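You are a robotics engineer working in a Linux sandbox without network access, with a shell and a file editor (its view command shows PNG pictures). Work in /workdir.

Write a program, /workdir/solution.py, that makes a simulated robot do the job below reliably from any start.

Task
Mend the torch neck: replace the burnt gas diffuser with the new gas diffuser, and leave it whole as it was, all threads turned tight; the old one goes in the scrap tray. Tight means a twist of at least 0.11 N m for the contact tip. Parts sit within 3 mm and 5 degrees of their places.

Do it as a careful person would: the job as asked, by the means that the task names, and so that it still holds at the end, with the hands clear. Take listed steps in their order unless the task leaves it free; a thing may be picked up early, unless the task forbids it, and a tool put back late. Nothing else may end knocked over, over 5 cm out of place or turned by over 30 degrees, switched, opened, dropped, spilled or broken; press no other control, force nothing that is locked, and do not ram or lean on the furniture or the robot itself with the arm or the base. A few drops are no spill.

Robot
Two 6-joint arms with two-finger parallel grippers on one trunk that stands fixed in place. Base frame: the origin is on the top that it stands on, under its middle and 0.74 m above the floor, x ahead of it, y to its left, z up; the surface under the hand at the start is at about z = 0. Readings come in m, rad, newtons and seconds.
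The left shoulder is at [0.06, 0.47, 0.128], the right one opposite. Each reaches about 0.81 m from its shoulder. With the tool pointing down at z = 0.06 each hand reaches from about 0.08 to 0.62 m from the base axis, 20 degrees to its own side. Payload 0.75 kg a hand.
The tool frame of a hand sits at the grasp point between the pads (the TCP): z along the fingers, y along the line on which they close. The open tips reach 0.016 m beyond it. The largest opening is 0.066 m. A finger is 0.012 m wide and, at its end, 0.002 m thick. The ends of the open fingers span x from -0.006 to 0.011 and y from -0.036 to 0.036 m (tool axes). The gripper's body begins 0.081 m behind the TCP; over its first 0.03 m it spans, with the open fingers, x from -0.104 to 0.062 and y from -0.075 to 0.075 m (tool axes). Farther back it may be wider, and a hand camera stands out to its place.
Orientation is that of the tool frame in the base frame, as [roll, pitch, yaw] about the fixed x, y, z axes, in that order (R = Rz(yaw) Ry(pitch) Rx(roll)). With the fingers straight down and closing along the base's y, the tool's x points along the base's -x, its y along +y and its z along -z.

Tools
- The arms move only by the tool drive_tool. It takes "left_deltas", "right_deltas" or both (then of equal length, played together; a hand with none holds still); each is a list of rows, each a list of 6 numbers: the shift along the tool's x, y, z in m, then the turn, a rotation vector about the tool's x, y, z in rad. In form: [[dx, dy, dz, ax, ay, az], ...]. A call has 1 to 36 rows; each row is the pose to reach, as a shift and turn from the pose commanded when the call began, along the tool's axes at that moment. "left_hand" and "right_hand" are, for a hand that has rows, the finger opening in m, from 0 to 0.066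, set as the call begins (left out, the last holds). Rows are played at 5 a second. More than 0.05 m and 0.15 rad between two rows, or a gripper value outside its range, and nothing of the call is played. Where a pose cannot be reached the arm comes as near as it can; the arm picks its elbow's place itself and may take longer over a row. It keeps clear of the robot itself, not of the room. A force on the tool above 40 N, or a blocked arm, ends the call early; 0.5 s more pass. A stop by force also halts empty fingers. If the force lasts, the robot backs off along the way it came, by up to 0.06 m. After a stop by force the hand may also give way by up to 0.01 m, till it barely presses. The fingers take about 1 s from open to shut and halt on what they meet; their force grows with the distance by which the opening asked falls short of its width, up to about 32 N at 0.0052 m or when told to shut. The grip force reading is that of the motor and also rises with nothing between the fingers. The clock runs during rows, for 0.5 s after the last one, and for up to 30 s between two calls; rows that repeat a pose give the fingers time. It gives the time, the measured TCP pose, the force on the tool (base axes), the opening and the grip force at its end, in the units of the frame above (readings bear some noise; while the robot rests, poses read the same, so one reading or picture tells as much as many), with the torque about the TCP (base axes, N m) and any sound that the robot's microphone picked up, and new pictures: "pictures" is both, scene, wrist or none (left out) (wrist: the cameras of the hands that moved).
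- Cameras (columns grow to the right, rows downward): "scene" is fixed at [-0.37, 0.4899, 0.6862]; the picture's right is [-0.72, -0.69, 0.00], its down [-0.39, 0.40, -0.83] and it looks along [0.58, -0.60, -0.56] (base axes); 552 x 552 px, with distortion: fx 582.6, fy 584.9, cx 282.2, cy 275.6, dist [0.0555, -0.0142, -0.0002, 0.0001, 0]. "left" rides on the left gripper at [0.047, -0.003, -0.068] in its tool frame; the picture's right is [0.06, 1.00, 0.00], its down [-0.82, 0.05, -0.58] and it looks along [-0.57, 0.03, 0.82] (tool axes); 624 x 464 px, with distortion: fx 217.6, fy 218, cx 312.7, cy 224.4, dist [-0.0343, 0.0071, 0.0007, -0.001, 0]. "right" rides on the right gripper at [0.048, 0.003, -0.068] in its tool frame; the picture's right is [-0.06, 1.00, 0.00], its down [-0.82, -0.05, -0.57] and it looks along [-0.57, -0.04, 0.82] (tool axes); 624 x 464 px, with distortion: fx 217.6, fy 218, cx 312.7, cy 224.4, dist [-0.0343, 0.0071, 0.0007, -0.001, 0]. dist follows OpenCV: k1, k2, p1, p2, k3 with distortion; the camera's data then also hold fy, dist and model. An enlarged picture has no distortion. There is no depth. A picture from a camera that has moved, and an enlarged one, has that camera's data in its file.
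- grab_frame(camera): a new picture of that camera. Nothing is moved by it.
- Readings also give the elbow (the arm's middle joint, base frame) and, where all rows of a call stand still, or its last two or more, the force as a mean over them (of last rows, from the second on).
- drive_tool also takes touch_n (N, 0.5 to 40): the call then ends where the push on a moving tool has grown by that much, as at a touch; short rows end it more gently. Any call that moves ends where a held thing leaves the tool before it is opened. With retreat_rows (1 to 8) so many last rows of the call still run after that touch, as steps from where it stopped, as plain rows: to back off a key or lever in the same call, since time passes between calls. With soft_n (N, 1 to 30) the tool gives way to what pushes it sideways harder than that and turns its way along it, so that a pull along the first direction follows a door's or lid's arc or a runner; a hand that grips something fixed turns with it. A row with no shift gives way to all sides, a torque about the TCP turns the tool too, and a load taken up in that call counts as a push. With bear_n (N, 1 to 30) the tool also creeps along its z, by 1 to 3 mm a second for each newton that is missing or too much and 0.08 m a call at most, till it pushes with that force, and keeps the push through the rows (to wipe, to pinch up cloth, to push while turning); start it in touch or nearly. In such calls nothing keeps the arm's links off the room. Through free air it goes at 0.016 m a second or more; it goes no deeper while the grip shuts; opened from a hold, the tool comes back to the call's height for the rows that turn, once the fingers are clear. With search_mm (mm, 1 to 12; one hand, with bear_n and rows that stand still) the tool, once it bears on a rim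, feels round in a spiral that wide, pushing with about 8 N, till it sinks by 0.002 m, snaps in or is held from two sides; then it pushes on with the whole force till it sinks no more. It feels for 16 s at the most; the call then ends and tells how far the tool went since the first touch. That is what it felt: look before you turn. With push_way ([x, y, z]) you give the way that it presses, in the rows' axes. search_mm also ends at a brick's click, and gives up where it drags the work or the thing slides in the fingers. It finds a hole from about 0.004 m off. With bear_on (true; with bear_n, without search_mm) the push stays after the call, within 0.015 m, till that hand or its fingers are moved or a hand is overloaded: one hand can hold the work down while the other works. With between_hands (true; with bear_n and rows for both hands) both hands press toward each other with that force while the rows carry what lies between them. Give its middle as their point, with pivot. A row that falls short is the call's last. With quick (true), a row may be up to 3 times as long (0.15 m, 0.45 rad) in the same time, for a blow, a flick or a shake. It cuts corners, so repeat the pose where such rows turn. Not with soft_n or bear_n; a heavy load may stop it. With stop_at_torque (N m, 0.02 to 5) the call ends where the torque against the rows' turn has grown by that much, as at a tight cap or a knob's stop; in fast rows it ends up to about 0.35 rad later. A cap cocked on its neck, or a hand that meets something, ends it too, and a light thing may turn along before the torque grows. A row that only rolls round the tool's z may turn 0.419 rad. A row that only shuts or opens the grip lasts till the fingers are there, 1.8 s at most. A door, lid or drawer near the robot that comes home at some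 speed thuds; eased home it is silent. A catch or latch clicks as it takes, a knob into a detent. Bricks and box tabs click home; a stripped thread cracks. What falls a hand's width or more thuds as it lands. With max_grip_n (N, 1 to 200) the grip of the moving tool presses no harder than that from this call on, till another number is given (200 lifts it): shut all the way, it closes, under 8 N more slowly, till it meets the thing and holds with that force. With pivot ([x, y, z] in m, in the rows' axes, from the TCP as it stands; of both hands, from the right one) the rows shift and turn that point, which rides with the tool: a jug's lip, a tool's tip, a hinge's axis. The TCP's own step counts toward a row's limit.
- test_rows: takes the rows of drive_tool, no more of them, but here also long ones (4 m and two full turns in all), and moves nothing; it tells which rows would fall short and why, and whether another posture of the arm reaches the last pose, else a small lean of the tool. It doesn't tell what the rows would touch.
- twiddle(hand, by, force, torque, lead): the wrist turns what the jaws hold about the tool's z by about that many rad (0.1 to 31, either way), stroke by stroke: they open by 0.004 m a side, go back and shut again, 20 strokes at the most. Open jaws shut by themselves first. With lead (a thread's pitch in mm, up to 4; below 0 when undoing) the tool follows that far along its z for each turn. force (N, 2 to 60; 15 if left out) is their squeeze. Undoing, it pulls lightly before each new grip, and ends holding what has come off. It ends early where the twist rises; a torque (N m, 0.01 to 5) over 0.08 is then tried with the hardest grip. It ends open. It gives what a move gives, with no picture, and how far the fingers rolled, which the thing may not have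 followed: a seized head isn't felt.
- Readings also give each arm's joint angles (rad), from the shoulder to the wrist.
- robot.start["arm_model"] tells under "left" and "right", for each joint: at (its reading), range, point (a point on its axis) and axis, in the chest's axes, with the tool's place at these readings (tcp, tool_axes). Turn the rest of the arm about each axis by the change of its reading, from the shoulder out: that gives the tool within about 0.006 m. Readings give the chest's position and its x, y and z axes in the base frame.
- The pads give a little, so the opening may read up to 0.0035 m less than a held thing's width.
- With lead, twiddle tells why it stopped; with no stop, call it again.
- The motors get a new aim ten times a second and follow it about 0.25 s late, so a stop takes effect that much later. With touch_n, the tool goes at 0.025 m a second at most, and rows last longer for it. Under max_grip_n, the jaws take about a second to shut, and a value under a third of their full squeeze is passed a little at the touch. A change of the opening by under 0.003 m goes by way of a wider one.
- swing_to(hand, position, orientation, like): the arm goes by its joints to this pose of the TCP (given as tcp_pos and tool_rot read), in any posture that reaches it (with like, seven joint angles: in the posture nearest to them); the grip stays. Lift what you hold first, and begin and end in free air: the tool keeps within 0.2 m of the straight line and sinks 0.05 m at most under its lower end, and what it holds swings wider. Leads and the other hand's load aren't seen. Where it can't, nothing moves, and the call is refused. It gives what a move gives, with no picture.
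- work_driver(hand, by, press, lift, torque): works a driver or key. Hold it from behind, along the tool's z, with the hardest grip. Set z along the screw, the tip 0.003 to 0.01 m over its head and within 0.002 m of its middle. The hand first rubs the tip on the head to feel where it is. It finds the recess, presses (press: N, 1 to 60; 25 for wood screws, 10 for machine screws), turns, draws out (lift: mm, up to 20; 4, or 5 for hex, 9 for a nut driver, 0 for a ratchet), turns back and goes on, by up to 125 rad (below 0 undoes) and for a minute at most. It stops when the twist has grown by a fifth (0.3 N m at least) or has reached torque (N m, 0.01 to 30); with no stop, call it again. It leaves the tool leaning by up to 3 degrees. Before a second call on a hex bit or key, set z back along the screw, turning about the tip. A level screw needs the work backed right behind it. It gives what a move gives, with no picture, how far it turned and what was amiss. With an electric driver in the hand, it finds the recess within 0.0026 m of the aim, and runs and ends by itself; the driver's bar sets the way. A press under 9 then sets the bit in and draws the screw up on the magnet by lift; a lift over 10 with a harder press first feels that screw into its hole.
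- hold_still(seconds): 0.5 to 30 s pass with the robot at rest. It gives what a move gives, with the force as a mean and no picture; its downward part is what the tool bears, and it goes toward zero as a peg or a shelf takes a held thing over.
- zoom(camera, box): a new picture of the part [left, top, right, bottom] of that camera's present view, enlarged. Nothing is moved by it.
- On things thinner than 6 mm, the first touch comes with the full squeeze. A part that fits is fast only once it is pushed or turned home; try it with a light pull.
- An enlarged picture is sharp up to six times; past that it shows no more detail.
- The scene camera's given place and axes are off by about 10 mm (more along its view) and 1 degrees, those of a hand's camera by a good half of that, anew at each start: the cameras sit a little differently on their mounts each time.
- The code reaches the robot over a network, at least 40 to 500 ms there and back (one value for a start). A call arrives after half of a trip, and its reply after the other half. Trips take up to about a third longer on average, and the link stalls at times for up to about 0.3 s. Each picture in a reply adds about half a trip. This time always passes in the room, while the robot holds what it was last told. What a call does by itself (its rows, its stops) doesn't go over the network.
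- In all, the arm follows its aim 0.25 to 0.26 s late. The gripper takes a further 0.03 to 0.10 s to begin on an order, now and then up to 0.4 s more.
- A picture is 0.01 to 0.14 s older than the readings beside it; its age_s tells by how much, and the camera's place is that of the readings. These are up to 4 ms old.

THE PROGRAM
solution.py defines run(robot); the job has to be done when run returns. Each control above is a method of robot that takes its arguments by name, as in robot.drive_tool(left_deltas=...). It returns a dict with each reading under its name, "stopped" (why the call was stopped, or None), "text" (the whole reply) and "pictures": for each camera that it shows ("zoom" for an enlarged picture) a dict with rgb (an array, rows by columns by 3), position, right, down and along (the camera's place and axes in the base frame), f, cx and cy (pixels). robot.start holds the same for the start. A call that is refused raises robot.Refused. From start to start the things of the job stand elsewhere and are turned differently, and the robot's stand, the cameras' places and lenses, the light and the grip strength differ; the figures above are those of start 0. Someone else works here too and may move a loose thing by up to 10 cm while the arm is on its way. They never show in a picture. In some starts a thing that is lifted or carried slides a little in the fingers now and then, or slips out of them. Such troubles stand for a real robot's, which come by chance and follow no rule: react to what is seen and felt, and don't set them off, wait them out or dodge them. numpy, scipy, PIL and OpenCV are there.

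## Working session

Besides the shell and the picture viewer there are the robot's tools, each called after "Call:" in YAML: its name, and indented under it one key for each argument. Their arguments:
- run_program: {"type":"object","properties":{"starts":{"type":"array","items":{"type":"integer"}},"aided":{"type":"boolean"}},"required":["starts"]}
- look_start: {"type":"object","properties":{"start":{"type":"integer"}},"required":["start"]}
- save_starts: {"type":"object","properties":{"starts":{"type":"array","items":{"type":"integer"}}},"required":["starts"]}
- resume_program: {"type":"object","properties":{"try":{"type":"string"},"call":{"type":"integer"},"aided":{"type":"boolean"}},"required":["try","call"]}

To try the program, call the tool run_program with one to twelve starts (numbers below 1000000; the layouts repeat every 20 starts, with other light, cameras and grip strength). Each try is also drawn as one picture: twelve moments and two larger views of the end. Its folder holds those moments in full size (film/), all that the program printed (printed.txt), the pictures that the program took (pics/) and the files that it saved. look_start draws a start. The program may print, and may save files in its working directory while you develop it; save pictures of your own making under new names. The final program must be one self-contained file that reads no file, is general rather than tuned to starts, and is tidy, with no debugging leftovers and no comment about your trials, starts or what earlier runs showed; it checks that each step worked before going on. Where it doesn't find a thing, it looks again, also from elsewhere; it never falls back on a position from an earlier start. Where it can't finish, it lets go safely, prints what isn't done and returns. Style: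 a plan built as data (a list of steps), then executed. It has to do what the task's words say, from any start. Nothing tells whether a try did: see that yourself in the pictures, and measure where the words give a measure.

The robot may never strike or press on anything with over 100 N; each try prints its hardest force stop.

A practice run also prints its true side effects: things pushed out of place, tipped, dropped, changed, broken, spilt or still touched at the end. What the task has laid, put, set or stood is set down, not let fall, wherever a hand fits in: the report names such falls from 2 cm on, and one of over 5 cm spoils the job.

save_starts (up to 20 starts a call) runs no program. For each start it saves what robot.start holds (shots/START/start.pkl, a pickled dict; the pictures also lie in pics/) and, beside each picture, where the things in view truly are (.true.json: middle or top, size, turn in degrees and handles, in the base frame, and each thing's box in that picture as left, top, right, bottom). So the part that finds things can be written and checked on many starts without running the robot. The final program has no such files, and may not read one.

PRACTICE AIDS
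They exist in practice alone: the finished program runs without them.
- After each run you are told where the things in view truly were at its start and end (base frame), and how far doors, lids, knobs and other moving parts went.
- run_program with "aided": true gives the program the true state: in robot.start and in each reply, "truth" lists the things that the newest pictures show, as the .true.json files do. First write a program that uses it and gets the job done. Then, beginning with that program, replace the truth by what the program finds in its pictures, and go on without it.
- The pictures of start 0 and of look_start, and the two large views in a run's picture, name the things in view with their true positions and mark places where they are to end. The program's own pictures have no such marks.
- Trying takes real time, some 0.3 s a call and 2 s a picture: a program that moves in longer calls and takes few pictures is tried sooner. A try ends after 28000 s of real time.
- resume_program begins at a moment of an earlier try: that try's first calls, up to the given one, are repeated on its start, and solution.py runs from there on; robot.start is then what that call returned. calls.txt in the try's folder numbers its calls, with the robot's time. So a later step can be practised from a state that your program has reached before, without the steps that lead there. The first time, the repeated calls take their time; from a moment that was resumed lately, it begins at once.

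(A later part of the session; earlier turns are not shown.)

```bash
cd /workdir; cat src/a_math.py src/b_arm.py src/c_solid.py src/d_fit.py
```

```text
from functools import cached_property

import cv2
import numpy as np
from scipy.ndimage import gaussian_filter1d
from scipy.spatial.transform import Rotation

X, Y, Z = np.eye(3)
norm = np.linalg.norm


class Trouble(Exception):
    """A step could not be done."""


# ---------------------------------------------------------------- frames

def turn(vector):
    vector = np.array(vector, float)
    return Rotation.from_rotvec(vector.reshape(-1, 3)).as_matrix().reshape(vector.shape + (3,))


def turn_vector(rot):
    return Rotation.from_matrix(rot).as_rotvec()


def frame(rot=np.eye(3), at=(0, 0, 0)):
    rot, at = np.asarray(rot, float), np.asarray(at, float)
    out = np.zeros(np.broadcast_shapes(rot.shape[:-2], at.shape[:-1]) + (4, 4))
    out[..., :3, :3], out[..., :3, 3], out[..., 3, 3] = rot, at, 1
    return out


def shift(vector):
    return frame(at=vector)


def above(pose, height):
    return shift(Z * height) @ pose


def spin(axis, angle):
    return frame(turn(np.multiply.outer(angle, axis)))


def inverse(pose):
    back = np.swapaxes(pose[..., :3, :3], -1, -2)
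    return frame(back, -(back @ pose[..., :3, 3:])[..., 0])


def apply(pose, points):
    return np.asarray(points, float) @ pose[:3, :3].T + pose[:3, 3]


def as_row(pose):
    return np.r_[pose[:3, 3], turn_vector(pose[:3, :3])]


def from_row(row):
    return frame(turn(row[3:]), row[:3])


def unit(vector):
    return vector / (norm(vector, axis=-1, keepdims=True) + 1e-12)


def angle_between(a, b):
    return np.arctan2(norm(np.cross(a, b)), np.dot(a, b))


def align(a, b):
    """The shortest turn that takes direction a to direction b."""
    axis = np.cross(a, b) if norm(np.cross(a, b)) > 1e-9 else np.cross(a, a[[1, 2, 0]] + X)
    return turn(unit(axis) * angle_between(a, b))


def wrap(angle, period=2 * np.pi):
    return (angle + period / 2) % period - period / 2


# ---------------------------------------------------------------- arms

class Chain:
    """Kinematics of one arm. Joint angles count about +z and +y of the upright arm."""
    LOW = np.array([-2.9, -1.75, 0.45, -2.85, 0.3, -2.85])
    HIGH = np.array([2.9, 1.17, 3.0, 2.85, 2.1, 2.85])

    def __init__(self, model, chest):
        points = np.array(model['point'])
        self.shoulder = points[1] + chest
        elbow = turn(-model['at'][1] * np.array(model['axis'][1])) @ (points[3] - points[1])
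        self.upper = np.array([norm(elbow[:2]), 0, elbow[2]])
        self.fore = norm(points[5] - points[3])
        self.hand = norm(model['tcp'] - points[5])

    def links(self, q):
        """Frames of the upper arm, the forearm and the tool."""
        upper = shift(self.shoulder) @ spin(Z, q[..., 0]) @ spin(Y, q[..., 1])
        fore = upper @ shift(self.upper) @ spin(Y, q[..., 2])
        wrist = fore @ shift(Z * self.fore) @ spin(Z, q[..., 3]) @ spin(Y, q[..., 4])
        return upper, fore, wrist @ spin(Z, q[..., 5]) @ shift(Z * self.hand)

    def tool(self, q):
        return self.links(q)[2]

    def solve(self, pose):
        """Joint angles with the elbow up and the wrist bent forward."""
        wrist = pose[..., :3, 3] - self.hand * pose[..., :3, 2] - self.shoulder
        upper, crook = norm(self.upper), np.arctan2(self.upper[0], self.upper[2])
        cosine = (norm(wrist, axis=-1) ** 2 - upper ** 2 - self.fore ** 2) / (2 * upper * self.fore)
        bend = np.arccos(np.clip(cosine, -1, 1))
        lean = (np.arctan2(norm(wrist[..., :2], axis=-1), wrist[..., 2])
                - np.arctan2(self.fore * np.sin(bend), upper + self.fore * np.cos(bend)))
        waist = np.arctan2(wrist[..., 1], wrist[..., 0])
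        rest = inverse(spin(Z, waist) @ spin(Y, lean + bend)) @ pose
        return np.stack([waist, lean - crook, bend + crook,
                         np.arctan2(rest[..., 1, 2], rest[..., 0, 2]),
                         np.arccos(np.clip(rest[..., 2, 2], -1, 1)),
                         np.arctan2(rest[..., 2, 1], -rest[..., 2, 0])], -1)

    def ease(self, q):
        """How far (rad) a posture is from its nearest limit or from the stretched arm."""
        return np.minimum(q - self.LOW, self.HIGH - q).min(-1)

    def jacobian(self, q, point):
        """Shift of a point of the tool and turn of the tool, for each joint."""
        here, near = self.tool(q), self.tool(q + 1e-5 * np.eye(6))
        return np.array([np.r_[apply(t, point) - apply(here, point), turn_vector(t[:3, :3] @ here[:3, :3].T)]
                         for t in near]).T / 1e-5


class Arm:
    """One arm with soft, sticking joints, and what the cameras have told about its errors."""

    def __init__(self, robot, side):
        self.robot, self.side, self.sign = robot, side, 1 if side == 'left' else -1
        self.chain = Chain(robot.start['arm_model'][side], np.array(robot.start['chest position']))
        self.offset = np.zeros(6)   # true joint angles less those read
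        self.base = np.eye(4)       # what these offsets do not explain, as a motion of the whole arm
        self.held = self.in_hand = None
        self.sounds = ''
        self.take(robot.start)
        self.aim = self.q.copy()    # joint angles last commanded
        self.given_mount = inverse(self.read) @ View(robot.start['pictures'][side]).pose
        self.mount = self.given_mount

    def take(self, reply):
        value = lambda name: np.array(reply[f'{self.side}_{name}'])
        self.read = frame(Rotation.from_euler('xyz', value('tool_rot')).as_matrix(), value('tcp_pos'))
        self.q = self.chain.solve(self.read)
        self.width, self.squeeze = float(value('width')), float(value('finger_force'))
        self.force = value('mean force' if f'{self.side}_mean force' in reply else 'wrist_force')
        self.moment = value('moment')
        self.stopped = reply.get('stopped') or ('out of reach' if 'out of reach' in reply.get('text', '') else None)
        self.sounds += str(reply.get('heard') or '')
        if 'leant' in reply.get('text', ''): print('   STOP leant', [l for l in reply['text'].split('\n') if 'leant' in l]) #dbg
        if reply.get('heard'): print('   heard', reply['heard']) #dbg
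        if self.stopped and 'torque' not in self.stopped: print('   STOP', self.side, self.stopped[:90]) #dbg

    @property
    def pose(self):
        return self.links(self.q)[2]

    @property
    def strained(self):
        """Whether the arm has been stopped or is about to reach its force limit."""
        return bool(self.stopped) or norm(self.force) > 35

    def links(self, q):
        return [self.base @ link for link in self.chain.links(q + self.offset)]

    def joints_for(self, pose):
        return self.chain.solve(inverse(self.base) @ pose) - self.offset

    def correct(self, motion):
        """Takes in that the tool is truly moved by this much from where it was believed to be."""
        true = motion @ self.pose
        effect = self.chain.jacobian(self.q + self.offset, np.zeros(3))
        rest = np.diag(np.repeat([0.003, 0.008], 3) / 0.015) ** 2
        self.offset = self.offset + effect.T @ np.linalg.solve(effect @ effect.T + rest, self.miss(true, np.zeros(3)))
        self.base = true @ inverse(self.chain.tool(self.q + self.offset))

    def slack(self, q):
        """By how much the command has to lead each joint to move it down, and to move it up."""
        reach = self.chain.upper[2] * np.sin(q[1] + 0.2) + self.chain.fore * np.sin(q[1] + q[2])
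        return (np.array([-0.001, -0.010 - 0.065 * reach, -0.016, -0.001, -0.002, -0.002]),
                np.array([0.001, -0.002, -0.004, 0.001, 0.002, 0.002]))

    def drive(self, rows, **options):
        """One call of drive_tool, with rows given as poses relative to the one commanded."""
        target = self.chain.tool(self.aim) @ rows[-1]
        deltas = [[float(v) for v in as_row(row)] for row in rows]
        if 'width' in options:
            options[f'{self.side}_hand'] = float(options.pop('width'))
        self.take(self.robot.drive_tool(**{f'{self.side}_deltas': deltas}, **options))
        self.note_lead(np.mean(self.slack(self.q), axis=0) if self.stopped else self.chain.solve(target) - self.q)

    def note_lead(self, lead):
        """Notes by how much the command leads the joints, as far as the motors' torque bears that out."""
        torque = -self.force @ self.chain.jacobian(self.q, -self.chain.hand * Z)[:3]
        felt = np.array([-0.0142, -0.0093]) + np.array([0.0068, 0.0033]) * torque[1:3]
        self.aim = self.q + np.r_[lead[0], np.clip(lead[1:3], felt - 0.005, felt + 0.005), lead[3:]]
        if D.moves: print('        lead', np.round(lead[1:3] * 1e3), 'felt', np.round(felt * 1e3)) #dbg

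    def command(self, aims, **options):
        """Commands a list of postures, cut into rows of an easy pace."""
        aims, steps = [self.aim, *aims], []
        for a, b in zip(aims, aims[1:]):
            step = as_row(inverse(self.chain.tool(a)) @ self.chain.tool(b))
            count = int(max(norm(step[:3]) / 0.03, np.abs(b - a).sum() / 0.14)) + 1
            steps += list(np.linspace(a, b, count + 1)[1:])
        for first in range(0, len(steps), 35):
            rows = inverse(self.chain.tool(self.aim)) @ self.chain.tool(np.array(steps[first:first + 35]))
            self.drive([*rows, rows[-1]], **options)
            if self.stopped:
                return

    def follow(self, postures, free=True, **options):
        """Moves through postures, leading each joint by its slack."""
        before, lead, aims = self.q, self.aim - self.q, []
        for last, q in zip([self.q, *postures], postures):
            down, up = self.slack(q)
            share = np.clip(np.abs(q - last) / 0.002, 0, 1)
            lead = lead + share * (np.where(q > last, up, down) - lead)
            aims.append(q + lead)
        self.command(aims, **options)
        note_move(self, before, q, last) #dbg
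        if free and not self.stopped:
            self.learn_lead(before, q > last)

    def learn_lead(self, before, rising):
        """After a move in free air, a joint that has moved trails its command by just its slack."""
        down, up = self.slack(self.q)
        self.note_lead(np.where(np.abs(self.q - before) > 0.003, np.where(rising, up, down),
                                np.clip(self.aim - self.q, down, up)))

    def line(self, goal, step=0.01, **options):
        """Moves the tool straight to a pose."""
        start = self.pose
        way = as_row(inverse(start) @ goal)
        count = int(max(norm(way[:3]) / step, norm(way[3:]) / 0.1)) + 1
        self.follow([self.joints_for(start @ from_row(way * k / count)) for k in range(1, count + 1)], **options)

    def miss(self, goal, point):
        """What a point of the tool lacks of its place at the goal, and the turn that is lacking."""
        pose = self.pose
        return np.r_[apply(goal, point) - apply(pose, point), turn_vector(goal[:3, :3] @ pose[:3, :3].T)]

    def settle(self, goal, point=(0, 0, 0), across=0.0006, height=0.002, angle=0.012, tries=6):
        """Small corrections until a point of the tool is within these bounds of its place at the goal."""
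        bounds = np.array([across, across, height, angle, angle, angle])
        for _ in range(tries):
            miss = self.miss(goal, point) / bounds
            if max(norm(miss[:2]), abs(miss[2]), norm(miss[3:])) < 1:
                return
            effect = self.chain.jacobian(self.q, point) / bounds[:, None]
            others = np.delete(effect, 1, axis=1)
            change = np.linalg.lstsq(others, miss, rcond=1e-4)[0]
            if norm(others @ change - miss) < 0.5:
                change = np.insert(change, 1, 0)    # the stickiest joint, the shoulder, can stay
            else:
                change = np.linalg.lstsq(effect, miss, rcond=1e-4)[0]
            self.follow([self.q + change * (0.9 if norm(miss) > 3 else 0.6)])

    def nudge(self, point, step):
        """Shifts the command, with whatever lead it has, by a small step."""
        self.command([self.aim + np.linalg.solve(self.chain.jacobian(self.q, point), np.r_[step, np.zeros(3)])])

    def press(self, point, force):
        """Presses down ever harder, until it sinks or reads that force; tells whether it has sunk."""
        start = self.pose
        for _ in range(int(force)):
            if self.force[2] > force or self.strained or self.miss(start, point)[2] > 0.001:
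                break
            self.nudge(point, -0.002 * Z)
        return self.miss(start, point)[2] > 0.001

    def lower(self, goal, point, push=3.5):
        """Feels its way down to a pose in short steps, until it is there or something bears it with a
        push (N) beyond the joints' friction. Gives the height that is still lacking."""
        friction, self.stopped = 6.0, None
        while (lacking := -self.miss(goal, point)[2]) > 0.0007 and not self.stopped:
            before, step = self.q, min(0.003, lacking + 0.0005)
            target = self.joints_for(above(goal, lacking - step))
            self.follow([target], free=False)
            sunk = lacking + self.miss(goal, point)[2]
            if sunk > 0.7 * step:
                friction = np.clip(self.force[2], friction, 9)
                self.learn_lead(before, target > before)
            elif sunk < 0.3 * step and not self.press(point, friction + push):
                break
        return -self.miss(goal, point)[2]

    def slide(self, goal, point, tries=7):
        """Keeps pressing on a rim while it slides toward the goal's axis, until the part sinks."""
        start = self.miss(goal, point)[2]
        for _ in range(tries):
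            miss = self.miss(goal, point)
            self.nudge(point, np.r_[unit(miss[:2]) * np.clip(norm(miss[:2]), 0.0006, 0.0012), 0])
            if self.strained or self.miss(goal, point)[2] - start > 0.0015:
                return

    def relax(self):
        """Stops pushing on whatever the hand touches."""
        self.command([self.q + np.mean(self.slack(self.q), axis=0)])

    def fingers(self, width, **options):
        self.drive([np.eye(4)], width=width, **options)

    def twist(self):
        """The mean torque (N m) with which the resting wrist turns about the tool's z, friction included."""
        readings = []
        for _ in range(4):
            self.take(self.robot.hold_still(seconds=0.5))
            readings.append(-self.moment @ self.read[:3, 2])
        return np.mean(readings)


# ---------------------------------------------------------------- solids
# A solid is a function that gives the signed distance of points from it.

def box(pose, half):
    back = inverse(pose)

    def distance(points):
        out = np.abs(apply(back, points)) - half
        return norm(np.maximum(out, 0), axis=-1) + np.minimum(out.max(-1), 0)
    return distance


def rod(a, b, radius):
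    a, along = np.asarray(a, float), np.subtract(b, a)

    def distance(points):
        share = np.clip((points - a) @ along / (along @ along), 0, 1)
        return norm(points - a - share[..., None] * along, axis=-1) - radius
    return distance


def drum(pose, radius, height):
    back = inverse(pose)

    def distance(points):
        local = apply(back, points)
        out = np.stack([norm(local[..., :2], axis=-1) - radius, np.abs(local[..., 2] - height / 2) - height / 2], -1)
        return norm(np.maximum(out, 0), axis=-1) + np.minimum(out.max(-1), 0)
    return distance


def placed(pose, solid):
    back = inverse(pose)
    return lambda points: solid(apply(back, points))


def union(solids):
    solids = list(solids)
    return lambda points: np.min([solid(points) for solid in solids], axis=0)


def fingers_solid(width):
    """The two wedge-shaped fingers, in the tool frame."""
    def distance(points):
        x, y, back = points[..., 0], np.abs(points[..., 1]) - width / 2, FINGER_END - points[..., 2]
        return np.max([-back, -y, x - 0.0092 - 0.2 * back, -x - 0.0012 - 0.36 * back, y - 0.002 - 0.55 * back], axis=0)
    return distance


# ---------------------------------------------------------------- fitting edge models to pictures
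# An edge point is a row of: place, direction along the edge, direction out of the thing, and its
# tint, which says how log RGB changes from outside to inside.

RED, BLUE, YELLOW = np.array([1, -.7, -.3]), np.array([-.3, -.7, 1]), np.array([.7, .3, -1])
GREY, SOOT, STEEL = np.array([.9, -.8, .4]), np.array([-.25, -.1, -.65]), np.array([.8, .4, -.4])
BRIGHT, DARK, EITHER = np.array([.4, .4, .2]), np.array([-.4, -.4, -.2]), np.zeros(3)


class View:
    """A picture and its camera."""

    def __init__(self, picture):
        self.rgb = picture['rgb'].astype('f4')
        axes = np.c_[picture['right'], picture['down'], picture['along']]
        self.pose = frame(Rotation.from_matrix(axes).as_matrix(), picture['position'])
        self.f = np.array([picture['f'], picture.get('fy', picture['f'])])
        self.centre = np.array([picture['cx'], picture['cy']])
        self.dist = np.array(picture.get('dist', np.zeros(5)), float)
        self.size = np.array(self.rgb.shape[1::-1])
        self.screen = []    # solids of the own hand that hide things

    @cached_property
    def masks(self):
        return colour_masks(self)

    def pixels(self, points):
        local = (points - self.pose[:3, 3]) @ self.pose[:3, :3]
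        x, y = np.moveaxis(np.clip(local[..., :2] / np.maximum(local[..., 2:], 1e-3), -3, 3), -1, 0)
        k1, k2, p1, p2, _ = self.dist
        r2 = x * x + y * y
        swell = 1 + k1 * r2 + k2 * r2 * r2
        return self.centre + self.f * np.stack([x * swell + 2 * p1 * x * y + p2 * (r2 + 2 * x * x),
                                                y * swell + p1 * (r2 + 2 * y * y) + 2 * p2 * x * y], -1)

    def on_level(self, pixels, height):
        """Where the rays through these pixels meet a level plane."""
        flat = (np.reshape(pixels, (-1, 1, 2)) - self.centre) / self.f
        flat = cv2.undistortPoints(flat, np.eye(3), self.dist)[:, 0]
        rays = np.c_[flat, np.ones(len(flat))] @ self.pose[:3, :3].T
        return self.pose[:3, 3] + rays * (height - self.pose[2, 3]) / np.minimum(rays[:, 2:], -1e-3)

    def shows(self, pixels, margin=0):
        return ((pixels >= margin) & (pixels <= self.size - 1 - margin)).all(-1)

    def sample(self, image, pixels):
        index = np.clip(np.rint(pixels).astype(int), 0, self.size - 1)
        return image[index[..., 1], index[..., 0]]

    def clear(self, points, solids=()):
        """Which points have a free line of sight."""
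        solids = [*solids, *self.screen]
        way = self.pose[:3, 3] - points
        length = norm(way, axis=-1, keepdims=True)
        steps = np.cumsum(np.minimum(0.0006 * 1.15 ** np.arange(50), 0.004))
        steps = np.c_[np.minimum(steps, length), np.maximum(length - np.arange(0.05, 0.12, 0.004), steps[0])]
        probes = points[:, None] + unit(way)[:, None] * steps[..., None]
        return (union(solids)(probes) > -2e-4).all(1) if solids else np.ones(len(points), bool)


def edge_points(places, along, outward, tint):
    return np.hstack([np.broadcast_to(part, places.shape) for part in (places, along, outward, tint)])


def edge_line(a, b, outward, tint, count):
    a, b = np.array(a, float), np.array(b, float)
    return edge_points(a + np.outer((np.arange(count) + .5) / count, b - a), unit(b - a), outward, tint)


def circle(count):
    angles = np.arange(count) * 2 * np.pi / count
    return np.c_[np.cos(angles), np.sin(angles), np.zeros(count)]


class Shape:
    """A thing as the cameras see it: its edges from a given eye, and the solid that hides them."""

    def __init__(self, edges, solid):
        self.edges, self.solid = edges, solid

    def __add__(self, other):
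        return Shape(lambda eye: np.vstack([self.edges(eye), other.edges(eye)]), union([self.solid, other.solid]))

    def at(self, pose):
        def edges(eye):
            rows = self.edges(apply(inverse(pose), eye))
            turned = rows[:, 3:9].reshape(-1, 2, 3) @ pose[:3, :3].T
            return np.c_[apply(pose, rows[:, :3]), turned.reshape(-1, 6), rows[:, 9:]]
        return Shape(edges, placed(pose, self.solid))

    def blank(self):
        """The thing only as something that hides others."""
        return Shape(lambda eye: np.zeros((0, 12)), self.solid)


def turned_shape(profile, count=36):
    """A turned part. Its convex profile runs out along the bottom, up, and in along the top, as rows of
    radius (mm), height (mm), the tint of the face that follows, and the tint of the ring itself
    where the faces on both sides of it show (None: no edge is seen there)."""
    corners = np.array([row[:2] for row in profile]) * 1e-3
    runs = unit(np.diff(corners, axis=0))
    normals, radial = np.c_[runs[:, 1], -runs[:, 0]], circle(count)
    lift = lambda pair, spokes=radial: pair[0] * spokes + pair[1] * Z

    def edges(eye):
        rows = []
        for i in range(1, len(corners) - 1):
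            ring = lift(corners[i])
            before, after = (np.sum(unit(eye - ring) * lift(normals[k]), 1) for k in (i - 1, i))
            outward = lift(unit(normals[i - 1] + normals[i]))
            for mask, out, tint in (((before > 0.05) & (after < 0), outward, profile[i - 1][2]),
                                    ((before < 0) & (after > 0.05), outward, profile[i][2]),
                                    ((before > 0.15) & (after > 0.15), lift(runs[i]), profile[i][3])):
                if tint is not None:
                    rows.append(edge_points(ring, np.cross(Z, radial), out, tint)[mask])
        for (r0, z0), (r1, z1), row in zip(corners, corners[1:], profile):
            slant = (r0 + (r1 - r0) * (eye[2] - z0) / max(z1 - z0, 1e-6)) / max(norm(eye[:2]), 1e-6)
            if z1 - z0 > 0.004 and abs(slant) < 1 and row[2] is not None:
                for side in (1, -1):
                    spoke = turn(Z * (np.arctan2(eye[1], eye[0]) + side * np.arccos(slant))) @ X
                    rows.append(edge_line(lift((r0, z0), spoke), lift((r1, z1), spoke), spoke, row[2],
                                          int(min(4 + 350 * (z1 - z0), 18))))
        return np.vstack(rows)

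    def solid(points):
        section = np.stack([norm(points[..., :2], axis=-1), points[..., 2]], -1)
        return (section @ normals.T - np.sum(corners[:-1] * normals, 1)).max(-1)
    return Shape(edges, solid)


class Outline:
    """The edge points of a shape that one view can show, and their normals in the picture."""

    def __init__(self, view, shape, pose, others=()):
        shape = shape.at(pose)
        rows = shape.edges(view.pose[:3, 3])
        rows = rows[view.shows(view.pixels(rows[:, :3]), 3)]
        rows = rows[view.clear(rows[:, :3], [shape.solid, *others])]
        self.view, self.points, self.tints = view, rows[:, :3], rows[:, 9:]
        self.pixels = view.pixels(self.points)
        along, out = (view.pixels(self.points + 1e-4 * rows[:, k:k + 3]) - self.pixels for k in (3, 6))
        self.normals = unit(along[:, ::-1] * [1, -1])
        self.normals *= np.sign(np.sum(self.normals * out, 1))[:, None]

    def offsets(self, motions):
        """How far (px) each motion of the shape takes each point along its normal."""
        moved = self.points @ np.swapaxes(motions[:, :3, :3], 1, 2) + motions[:, None, :3, 3]
        return np.sum((self.view.pixels(moved) - self.pixels) * self.normals, -1)

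    def contrast(self, motions, scale):
        """For each motion, how well the tints agree with the picture blurred to a scale (px)."""
        image = cv2.GaussianBlur(np.log(self.view.rgb + 10), (0, 0), 0.6 * scale)
        moved = self.view.pixels(self.points @ np.swapaxes(motions[:, :3, :3], 1, 2) + motions[:, None, :3, 3])
        step = (self.view.sample(image, moved - scale * self.normals)
                - self.view.sample(image, moved + scale * self.normals))
        agreement = np.where(self.tints.any(1), np.sum(step * self.tints, -1), 0.15 * np.abs(step).sum(-1))
        return (np.tanh(agreement / 0.25) * self.view.shows(moved)).sum(-1)

    def match(self, reach):
        """The offset (px) to the best edge within reach of each point, and whether there is one."""
        across = np.arange(-reach - 3, reach + 3.01, 0.5)
        grid = (self.pixels[:, None, None] + self.normals[:, None, None] * across[:, None, None]
                + (self.normals[:, ::-1] * [1, -1])[:, None, None] * np.array([-1.5, 0, 1.5])[:, None])
        strips = cv2.remap(self.view.rgb, grid.reshape(len(grid), -1, 2).astype('f4'), None, cv2.INTER_LINEAR,
                           borderMode=cv2.BORDER_REPLICATE).reshape(*grid.shape[:3], 3).mean(2)
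        slope = -2 * gaussian_filter1d(strips, 2, axis=1, order=1)
        relative = slope / (gaussian_filter1d(strips, 3, axis=1) + 10)
        strength = np.maximum(np.einsum('nsk,nk->ns', relative, self.tints),
                              np.where(self.tints.any(1), 0.2, 0.5)[:, None] * norm(relative, axis=2))
        strength = (strength * np.exp(-0.5 * (across / reach) ** 2))[:, 6:-6]
        each, best = np.arange(len(grid)), strength.argmax(1)
        found = (strength[each, best] > 0.025) & (best > 0) & (best < strength.shape[1] - 1)
        near = best[:, None] + 6 + np.arange(-4, 5)
        weight = np.maximum(np.einsum('nsk,nk->ns', slope[each[:, None], near], slope[each, best + 6]), 0) ** 2
        return (weight * across[near]).sum(1) / (weight.sum(1) + 1e-9), found


class Fit:
    """The pose of a shape in some views, starting from a guess.

    The guess may be off by `spread`: one sigma of shift along, and turn about, the axes of the frame
    `pivot`. `support` is the share of the shape's edge points that were found where the fit puts them."""

    def __init__(self, views, shape, guess, pivot, spread, others=()):
        self.views, self.guess, self.others = views, guess, others
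        self.shapes = shape if isinstance(shape, list) else [shape] * len(views)
        self.pivot, self.spread = pivot, np.array(spread, float)
        results = [self.polish(x) for x in [np.zeros(6), *self.search()]]
        self.support, self.count, self.x = max(results, key=lambda result: result[0] - 0.003 * result[2] @ result[2])
        self.pose = self.motion(self.x) @ guess

    def motion(self, x):
        row = x * self.spread
        return self.pivot @ frame(turn(row[..., 3:]), row[..., :3]) @ inverse(self.pivot)

    def outlines(self, x):
        found = [Outline(view, shape, self.motion(x) @ self.guess, self.others)
                 for view, shape in zip(self.views, self.shapes)]
        return [outline for outline in found if len(outline.points)]

    def slopes(self, outline, x):
        return outline.offsets(self.motion(x + 1e-3 * np.eye(6)) @ inverse(self.motion(x))).T / 1e-3

    def search(self):
        """Random search from coarse to fine in the first view; gives the best few distinct poses."""
        random = np.random.default_rng(0)
        outline = Outline(self.views[0], self.shapes[0], self.guess, self.others)
        if len(outline.points) < 10:
            return []
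        slopes = self.slopes(outline, np.zeros(6))
        metric = slopes.T @ slopes / len(slopes)
        scale = max(np.sqrt(np.trace(metric)) / 4, 1.5)
        crowd = np.vstack([np.zeros(6), 1.3 * random.normal(size=(1500, 6))])
        for step in range(int(np.log(scale / 1.2) / 0.35) + 3):
            score = outline.contrast(self.motion(crowd), scale) / len(slopes) - 0.004 * (crowd ** 2).sum(1)
            crowd, best = crowd[np.argsort(-score)], []
            while len(crowd) and len(best) < 12:
                best.append(crowd[0])
                apart = crowd - crowd[0]
                crowd = crowd[np.sum(apart @ metric * apart, 1) > scale ** 2]
            noise = np.linalg.cholesky(np.linalg.inv(4 * metric / scale ** 2 + 2 * np.eye(6)))
            parents = np.repeat(best, 120 // (1 + np.arange(len(best))), axis=0)
            crowd = np.vstack([best, parents + random.normal(size=parents.shape) @ noise.T])
            scale = max(scale * 0.7, 1.2)
        return best[:3]

    def polish(self, x):
        widest = min(view.f[0] for view in self.views)
        for reach in (4, 3, 2):
            outlines = self.outlines(x)
            if not outlines:
                return 0, 0, x
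            matches = [o.match(reach * (o.view.f[0] / widest) ** (0.3 * (reach - 1.5))) for o in outlines]
            miss, found = (np.concatenate(part) for part in zip(*matches))
            slopes = np.vstack([self.slopes(outline, x) for outline in outlines])
            change = np.zeros(6)
            for sigma in np.geomspace(reach, 0.6, 6):
                weight = 0.5 * found / (1 + ((miss - slopes @ change) / sigma) ** 2) ** 2 / max(sigma, 1) ** 2
                change = np.linalg.solve(slopes.T @ (slopes * weight[:, None]) + np.eye(6), slopes.T @ (weight * miss) - x)
            x = x + change
        hits = found * np.exp(-0.5 * ((miss - slopes @ change) / 0.8) ** 2)
        return hits.sum() / max(len(hits), 20), len(hits), x
```

```bash
cd /workdir; cat src/e_parts.py src/f_colour.py; cat dev/core.py dev/devsol.py dev/build.py; ls dev runs | head -120
```

```text
# ---------------------------------------------------------------- the things of the job
# The torch's frame lies on the table under its upright end, with y toward its foot plate.
# A part's frame lies at its foot, with z along its axis.

FINGER_END = 0.016


def stand_shape():
    middle, half = np.array([0, 0.055, 0]), np.array([0.04, 0.0597, 0])

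    def edges(eye):
        rows = []
        for out in (X, -X, Y, -Y):
            centre, run = middle + out * half, 0.95 * np.cross(Z, out) * half
            centre = centre + Z * (0 if (eye - centre) @ out > 0 else 0.0077)
            rows.append(edge_line(centre - run, centre + run, out, BLUE, 14))
        for x, y in ((1, 1), (1, -1), (-1, 1), (-1, -1)):
            bolt = middle + [0.03 * x, 0.0478 * y, 0.009]
            rows.append(edge_points(bolt + 0.0064 * circle(10), np.cross(Z, circle(10)), circle(10), STEEL))
        return np.vstack(rows)
    return Shape(edges, union([box(shift([0, 0.05, 0.047]) @ spin(X, np.pi / 4), [0.025, 0.022, 0.018]),
                               rod([0, 0, 0.1], [0, 0.068, 0.028], 0.013), rod([0, 0, 0.1], [0, 0, 0.12], 0.011)]))


def neck_shape():
    collar = [(0, 116.1, None, None), (12.35, 116.1, DARK, None), (13.35, 117.1, DARK, None),
              (13.35, 131, DARK, None), (12.35, 132, None, None), (0, 132, None, None)]
    body = [(0, 132, None, None), (10.75, 132, YELLOW, None), (10.75, 148.5, YELLOW, None),
            (9.25, 150, YELLOW, None), (0, 150, None, None)]
    return turned_shape(collar) + turned_shape(body)


def stud_shape():
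    return turned_shape([(0, 145, None, None), (5.75, 145, YELLOW, None), (5.75, 172.4, YELLOW, None),
                         (5.15, 173, YELLOW, None), (4.38, 173, BRIGHT, None), (3.88, 172.4, BRIGHT, BRIGHT),
                         (3.88, 165, None, None)])


def diffuser_shape(side, end):
    return turned_shape([(6.5, 0.58, None, None), (7.08, 0, side, None), (9.4, 0, side, None), (9.98, 0.58, side, DARK),
                         (9.98, 23.42, end, DARK), (9.4, 24, end, None), (7.08, 24, BRIGHT, None),
                         (6.5, 23.42, BRIGHT, BRIGHT), (6.5, 0.58, None, None)])


def shroud_shape():
    return turned_shape([(10.6, 0, RED, None), (13.48, 0, RED, EITHER), (13.48, 3.74, YELLOW, RED),
                         (13.48, 15.53, RED, -RED), (13.48, 55.65, RED, None), (10.45, 78, RED, DARK),
                         (8.36, 78, BRIGHT, BRIGHT), (8.36, 60, None, None)])


def tip_shape():
    cone = turned_shape([(0, 28, None, None), (6, 28, EITHER, None), (3.47, 42, RED, EITHER), (0, 42, None, None)], 24)
    stub = turned_shape([(0, 0, RED, None), (3.2, 0, RED, EITHER), (3.2, 8, None, None), (0, 8, None, None)], 12)
    corners, flats = circle(6) * 0.007 / np.cos(np.pi / 6), circle(12)[1::2]
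    low, high = 0.008 * Z, 0.028 * Z

    def edges(eye):
        rows = [np.zeros((0, 12))]
        facing = np.sum(unit(eye - corners - high) * flats, 1)
        for k, (a, b, flat) in enumerate(zip(corners, np.roll(corners, -1, 0), flats)):
            if facing[k] > 0.05:
                rows.append(edge_line(a + low, b + low, -Z, EITHER, 5))
            if facing[k] > 0.05 or eye[2] > high[2]:
                rows.append(edge_line(a + high, b + high, flat + Z, EITHER if facing[k] > 0 else RED, 5))
            if max(facing[k], facing[k - 1]) > 0.05:
                out, tint = (np.cross(Z, a), EITHER) if min(facing[k], facing[k - 1]) > 0 else (a, RED)
                rows.append(edge_line(a + low, a + high, out, tint, 7))
        return np.vstack(rows)

    def solid(points):
        return np.maximum((points @ flats.T).max(-1) - 0.007, np.abs(points[..., 2] - 0.018) - 0.01)
    return Shape(edges, solid) + cone + stub


def wire_shape(rows):
    """Edges that are the same from every side and hide nothing."""
    return Shape(lambda eye: np.vstack(rows), lambda points: np.ones(points.shape[:-1]))


def tray_shape():
    half, rows = np.array([0.065, 0.05, 0]), []
    for out in (X, -X, Y, -Y):
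        centre, run = out * half + 0.03 * Z, np.cross(Z, out) * (half - 0.02)
        rows.append(edge_line(centre - run, centre + run, out, RED, 16))
    return wire_shape(rows)


def fingers_shape(width):
    rows = []
    for side in (1, -1):
        front, back, outer, back_root, outer_root = [1, side, 1] * (Y * (width / 2 - 0.000085) + 1e-3 * np.array(
            [(9, 0, 16), (-1, 0, 16.04), (9, 1.6, 16), (-7.91, 1.92, -3.96), (12.87, 10.75, -4)]))
        rows += [edge_line(front, back, -side * Y, DARK, 12), edge_line(front, outer, X + Z, DARK, 3),
                 edge_line(back, back_root, -side * Y, DARK, 16), edge_line(outer, outer_root, side * Y, DARK, 16)]
    return wire_shape(rows)


# ---------------------------------------------------------------- finding things by their colour

def colour_masks(view):
    """Which pixels have which colour, judged against the green of the table."""
    red, green, blue = np.moveaxis(np.log(cv2.GaussianBlur(view.rgb, (0, 0), 0.6) + 5), -1, 0)
    tones = np.stack([red - green, blue - green, green], -1)
    table = (tones[..., 0] < -0.1) & (tones[..., 1] < -0.05) & (green > 3.3)
    table[int(view.centre[1]):] &= table[:int(view.centre[1])].sum() < 5000
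    red, blue, light = np.moveaxis(tones - (np.median(tones[table], 0) if table.any() else (-0.2, -0.2, 4.5)), -1, 0)
    return {'table': (np.abs(red) < 0.15) & (np.abs(blue) < 0.15) & (light > -0.9),
            'blue': (blue > 0.28) & (red < 0.3) & (light > -1.7) & (light < 0.1),
            'red': (red > 0.5) & (blue > -0.12) & (light > -2.2),
            'wood': (red > 0.33) & (red < 0.7) & (blue < 0) & (light > -0.45),
            'white': (red > 0.1) & (red < 0.36) & (blue > -0.02) & (light > 0.2),
            'brown': (red > 0.45) & (blue < -0.12) & (light > -1.9)}


def on_table(x, y, yaw=0.0):
    return frame(turn(np.multiply.outer(yaw, Z)), np.stack([x, y, 0 * x], -1))


def within_work_area(points):
    return (points[..., 0] > -0.2) & (points[..., 0] < 0.7) & (np.abs(points[..., 1]) < 0.45)


class Panel:
    """A coloured rectangle on a thing that stands on the table."""

    def __init__(self, colour, pose, half, rim):
        steps = np.linspace(-1, 1, 7)
        grid = np.array([(a, b, 0) for a in steps for b in steps])
        border = grid[np.abs(grid).max(1) == 1]
        half, rim = np.append(half, 0), np.array([rim, rim, 0])
        self.colour, self.height, self.size = colour, pose[2, 3], half.max()
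        self.inside = apply(pose, np.vstack([grid * (half - 0.4 * rim), border * (half - rim)]))
        self.outside = apply(pose, np.vstack([border * (half + 0.6 * rim), border * (half + 1.5 * rim)]))

    def score(self, views, places):
        poses, total = on_table(*places.T), 0
        for view in views:
            own, table = view.masks[self.colour].astype('f4'), view.masks['table']
            for points, sign in ((self.inside, 1), (self.outside, -0.7)):
                pixels = view.pixels(points @ np.swapaxes(poses[:, :3, :3], 1, 2) + poses[:, None, :3, 3])
                total = total + sign * (view.sample(own - table, pixels) * view.shows(pixels)).mean(1)
        return total

    def shown(self, view, pose):
        return self.score([view], np.array([[pose[0, 3], pose[1, 3], np.arctan2(pose[1, 0], pose[0, 0])]]))[0] > 0

    def find(self, views):
        """The thing's pose, or None."""
        random, seeds = np.random.default_rng(0), [np.zeros((0, 3))]
        for view in views:
            pixels = np.argwhere(view.masks[self.colour])[:, ::-1].astype(float)
            if len(pixels):
                points = view.on_level(random.choice(pixels, 3000), self.height)
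                seeds.append(points[within_work_area(points)][:1600 // len(views)])
        places = np.vstack(seeds)
        if not len(places):
            return None
        places[:, 2] = random.uniform(-np.pi, np.pi, len(places))
        for step in range(10):
            best = places[np.argsort(-self.score(views, places))[:max(40 - 5 * step, 5)]]
            spread = np.array([self.size, self.size, 1.3]) * 0.3 * 0.7 ** step
            places = np.vstack([best, random.choice(best, 400) + random.normal(size=(400, 3)) * spread])
        place = best.mean(0) if np.ptp(best, axis=0).max() < 0.05 else best[0]
        seen = max(self.score([view], place[None])[0] for view in views)
        return on_table(*place) if seen > 0.75 else None


PLATE = Panel('blue', shift([0, 0, 0.008]), (0.04, 0.06), 0.012)
TRAY = Panel('red', shift([0, 0, 0.025]), (0.065, 0.05), 0.012)
BLOCK = Panel('wood', shift([0, 0, 0.02]), (0.045, 0.025), 0.01)
LEAFLET = Panel('white', shift([0, -0.0225, 0.133]) @ spin(X, 1.064), (0.21, 0.1515), 0.02)
import glob, sys, pickle, time
from lib import load, Log, SH, orient, azim, rpy, truth
from mont import mont
for _f in sorted(glob.glob('/workdir/src/[a-z]_*.py')): exec(compile(open(_f).read(),_f,'exec'))
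np.set_printoptions(precision=3, suppress=True, linewidth=200)
def picture(view,k=1): return cv2.resize((255*(view.rgb[:,:,::-1]/255.)**0.6).astype('uint8'),None,fx=k,fy=k,interpolation=cv2.INTER_CUBIC)
def draw(view,shape,pose,k=1,im=None,others=(),text=''):
    im=picture(view,k) if im is None else im; o=Outline(view,shape,pose,others)
    if len(o.points):
        m,ok=o.match(2)
        for (u,v),g in zip((o.pixels+.5)*k-.5,ok&(abs(m)<1)): cv2.circle(im,(int(u*16),int(v*16)),20,(0,255,255) if g else (255,0,255),-1,cv2.LINE_AA,4)
    cv2.putText(im,text,(4,18),0,0.6,(255,255,0),2); return im
def pics(run):
    L=load(glob.glob(f'/workdir/runs/{run:03d}_*')[0]); return L
import os
class D: robot=None; n=0; moves=False; truth={}
def note(tag,arm,fit):
    D.n+=1; x=fit.x*fit.spread*np.r_[1e3,1e3,1e3,57.3,57.3,57.3]; call=D.robot.n-1 if D.robot else 0
    print(f'  [{call}] {tag} {arm.side[0] if arm else ""} sup {fit.support:.2f}/{fit.count} x',' '.join(f'{v:.1f}' for v in x))
    if D.robot:
        os.makedirs('ov',exist_ok=True); v=fit.views[-1]
        cv2.imwrite(f'ov/{call:03d}_{D.n}.jpg',draw(v,fit.shapes[-1],fit.pose,others=fit.others,text=f'{call} {tag} {fit.support:.2f}'))
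        with open('log/fits.pkl','ab') as f: pickle.dump(dict(call=call,tag=tag,side=arm and arm.side,pose=fit.pose,guess=fit.guess,views=[w.pose for w in fit.views],tool=arm and arm.pose,read=arm and arm.read,width=arm and arm.width,held=arm and arm.held and arm.held.name,in_hand=arm and arm.in_hand,support=fit.support,state=D.job and {k:(p.mounted,p.pose) for k,p in D.job.world.parts.items()},torch=D.job.world.torch),f)
def note_move(arm,before,q,last):
    if D.moves: print(f'     [{D.robot.n-1}] {arm.side[0]} to',arm.links(q)[2][:3,3]*1e3,'miss',np.round((arm.chain.tool(arm.q)-arm.chain.tool(q))[:3,3]*1e3,1),'dq',np.round((q-before)*1e3).astype(int),'err',np.round((arm.q-q)*1e3).astype(int),arm.stopped or '')
def dump(job,name):
    S=dict(call=D.robot.n-1,arms=[{k:(v.name if k=='held' and v else v) for k,v in vars(a).items() if k not in('robot',)} for a in job.arms],
      parts={k:{a:b for a,b in vars(p).items() if a in('pose','mounted','near_torch')} for k,p in job.world.parts.items()},torch=job.world.torch,places=job.world.places,
      overview=[(dict(vars(v),screen=[])) for v in job.eyes.overview],tip_arm=job.tip_arm and job.tip_arm.side,extra={k:v for k,v in vars(job).items() if isinstance(v,(bool,int,float))})
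    S['arms']=[dict(a,chain=vars(a['chain'])) for a in S['arms']]
    pickle.dump(S,open(name,'wb'))
def undump(job,name):
    S=pickle.load(open(name,'rb'))
    for a,s in zip(job.arms,S['arms']):
        vars(a.chain).update(s.pop('chain')); vars(a).update(s); a.held=a.held and job.world.parts[a.held]
        if S['tip_arm']==a.side: job.tip_arm=a
    for k,p in S['parts'].items(): vars(job.world.parts[k]).update(p)
    job.world.torch,job.world.places=S['torch'],S['places']; vars(job).update(S['extra'])
    for d in S['overview']: v=View.__new__(View); vars(v).update(d); job.eyes.overview.append(v)
    D.robot.n=S['call']+1
def start(robot,state=None):
    if state:
        run=os.path.dirname(state); first=pickle.load(open(run+'/log/all.pkl','rb'))[3]
        for p in first['pictures'].values(): p['rgb']=cv2.imdecode(p['rgb'],1)[:,:,::-1].copy()
        class R:
            start=first; Refused=robot.Refused
            def __getattr__(s,n): return getattr(robot,n)
        D.robot=Log(R())
    else: D.robot=Log(robot)
    D.job=Job(D.robot)
    if state: undump(D.job,state)
    return D.job

def dev_run(robot,state=None,first=0,last=99):
    real=sys.stdout; f=open('dbg.txt','w')
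    class Tee:
        line=''
        def write(s,t):
            f.write(t); f.flush(); s.line+=t
            if s.line.endswith('\n'):
                if any(k in s.line for k in ('trouble','STOP','DONE','thud','crack','twists')): real.write(f'[{D.robot.n-1}]'+s.line[:150].rstrip()+'\n')
                s.line=''
        def flush(s): pass
    global print
    import builtins; tee=Tee(); print=lambda *a,**k: builtins.print(*a,file=tee,**k)
    job=start(robot,state); t0=time.process_time()
    for index,(words,step,*names) in enumerate(PLAN):
        if not first<=index<=last: continue
        dump(job,f'p{index}.pkl'); print(f'== {index} {words} (call {D.robot.n-1}, cpu {time.process_time()-t0:.0f})')
        if not job.attempt(lambda: step(job,*map(job.world.parts.get,names)),6):
            job.let_go(); print('NOT DONE',words); return
    print('DONE',D.robot.n,f'cpu {time.process_time()-t0:.0f}')
import sys; sys.path.insert(0,'/workdir/dev')
from core import dev_run
def run(robot): dev_run(robot)
import glob,re
text=''.join(open(f).read() for f in sorted(glob.glob('/workdir/src/[a-z]_*.py')))
text='\n'.join(l for l in text.split('\n') if not l.endswith('#dbg'))
open('/workdir/final.py','w').write(text); compile(text,'final','exec'); print(len(text.split('\n')),'lines, longest',max(map(len,text.split('\n'))))
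dev:
G1.pkl
__pycache__
a.png
ba.py
ba2.py
build.py
core.py
corr.pkl
ctl0.py
devsol.py
ds.py
el.py
exp_side.py
fb.py
fits1.pkl
ft.py
ft2.py
fv.py
fv2.py
fv3.py
g1.py
g2.py
g3.py
g4.py
g5.py
g6.py
g7.py
gv.py
gv2.py
kin.py
lib.py
ln.py
m.py
m0.png
m12.png
m18.png
m6.png
mont.py
mounts.pkl
o.py
o2.py
plan20.py
plot.py
pulltest.py
pw.py
rt.py
stats.py
sup.py
sv.py
t.py
tab.py
tipcases.pkl
tq.py
tq2.py
tq3.py
tqlib.py
truths.pkl
tx.py
v.py
vis0.py
wall.py

runs:
002_start1
003_start0
004_start1
005_start1
006_start1
007_start1
008_start1
009_start1
010_start1
011_start1
012_start15
013_start1
014_start1
015_start1
016_start1
017_start0
017_start1
017_start2
017_start3
017_start4
017_start5
017_start6
017_start7
017_start8
017_start9
018_start10
018_start11
018_start12
018_start13
018_start14
018_start15
018_start16
018_start17
018_start18
018_start19
019_start1
020_start1
021_start2
022_start2
023_start2
024_start2
025_start2
026_start2
027_start2
028_start2
029_start2
030_start2
031_start2
032_start2
033_start2
034_start2
035_start2
036_start2
037_start2
038_start2
039_start2
```

```bash
cd /workdir; head -60 runs/053_start37/dbg.txt; echo ....; grep -n "== 7" -A45 runs/053_start48/dbg.txt | cut -c1-150
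```

```text
== 0 look the table over (call 0, cpu 0)
  [6] fingers l sup 0.90/180 x 1.7 -2.5 2.7 -0.2 -0.5 -0.3
  [11] fingers r sup 0.81/172 x 7.3 -4.1 -2.1 0.2 0.0 -0.1
  [16] torch  sup 0.75/298 x 2.9 -2.6 -5.7 1.6 1.0 1.7
  [16] torch  sup 0.83/310 x -18.8 -22.8 5.9 0.6 4.3 3.6
  [16] torch  sup 0.82/172 x 5.5 -0.3 -3.9 2.0 -1.0 1.6
  [16] torch  sup 0.95/51 x -23.7 -29.2 -5.6 -1.9 0.8 2.9
  [17] sight new diffuser l sup 0.87/105 x -3.7 7.0 -1.2 -0.2 1.0 -0.0
== 1 take the shroud off and stand it aside (call 21, cpu 5)
  [26] fix r sup 0.46/260 x -4.5 -31.1 4.4 -0.9 -0.1 1.0
  [28] fix r sup 0.90/268 x -6.7 -32.9 8.0 -0.7 0.6 2.4
  [32] fix r sup 0.78/158 x -2.2 -0.9 1.6 0.3 0.3 -0.1
   heard pop
   STOP right stopped in row 16 (right hand): the held thing left the tool; the commanded pose is now th
  trouble: the shroud has slipped out of the fingers
  [45] fix r sup 0.30/299 x 0.6 -0.4 3.8 -0.8 0.2 -0.7
  [47] fix r sup 0.31/302 x -8.0 3.2 -15.7 1.0 1.7 -0.6
  trouble: the right camera does not show the torch clearly
  [54] fix r sup 0.24/281 x -0.0 3.1 -9.7 2.0 0.5 -1.6
  [56] fix r sup 0.31/298 x -3.1 -1.1 -31.7 0.3 -1.8 -1.2
  trouble: the right camera does not show the torch clearly
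  [63] fix r sup 0.32/281 x 1.5 2.1 -0.9 1.6 -1.4 -0.7
  [65] fix r sup 0.31/289 x 1.2 2.1 -0.3 2.0 -1.3 -0.1
  trouble: the right camera does not show the torch clearly
  [72] fix r sup 0.33/445 x -2.9 -2.4 -10.5 -0.8 0.5 2.0
  [74] fix r sup 0.27/434 x 0.4 5.3 -17.5 0.9 -0.7 0.2
  trouble: the right camera does not show the torch clearly
  [81] fix r sup 0.33/438 x -3.9 -2.0 -8.5 -1.0 0.6 1.5
  [83] fix r sup 0.32/434 x -6.2 -0.5 -11.9 -0.6 0.9 0.8
  trouble: the right camera does not show the torch clearly
NOT DONE take the shroud off and stand it aside
....
96:== 7 put the shroud on (call 450, cpu 29)
97-  [456] sight shroud l sup 0.96/121 x -7.3 -2.0 -0.6 -0.8 -0.1 -0.0
98-  [459] sight shroud l sup 0.87/134 x 0.6 1.6 -0.5 0.5 -0.3 -0.0
99-  [468] grip l sup 0.88/118 x 0.3 -1.9 0.4 0.3 0.3 0.0
100-  [471] grip l sup 0.85/119 x -0.7 0.8 -0.2 0.0 0.0 -0.0
101-  [473] fix l sup 0.84/190 x -2.3 0.0 0.6 0.1 1.0 0.3
102-  [478] grip l sup 0.85/119 x 0.3 -0.3 -0.5 -0.0 0.2 0.0
103-  [479] fix l sup 0.85/32 x 0.4 0.6 -0.7 0.0 0.1 -0.0
104-   foot [  0.597  -0.204 175.793] [-0.4 -1.1  4.4]
105-   heard snap
106-  [497] grip l sup 0.83/120 x 0.1 0.3 -0.1 0.3 2.0 -0.0
107-  [498] fix l sup 0.80/32 x 1.0 0.5 0.1 -0.0 0.0 0.0
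108-   foot [ -0.232   0.367 132.199] [-4.1  7.5 12.4]
109-   heard pop
110-  [502] fix l sup 0.98/99 x -1.9 -0.7 -0.6 0.0 -0.5 -0.0
111-  [503] on torch shroud l sup 0.98/98 x 0.1 0.0 0.1 -0.0 -0.0 0.0
112-== 8 see the burnt diffuser into the scrap tray (call 503, cpu 32)
113-== 9 take the hands clear (call 503, cpu 32)
114-DONE 506 cpu 32
```

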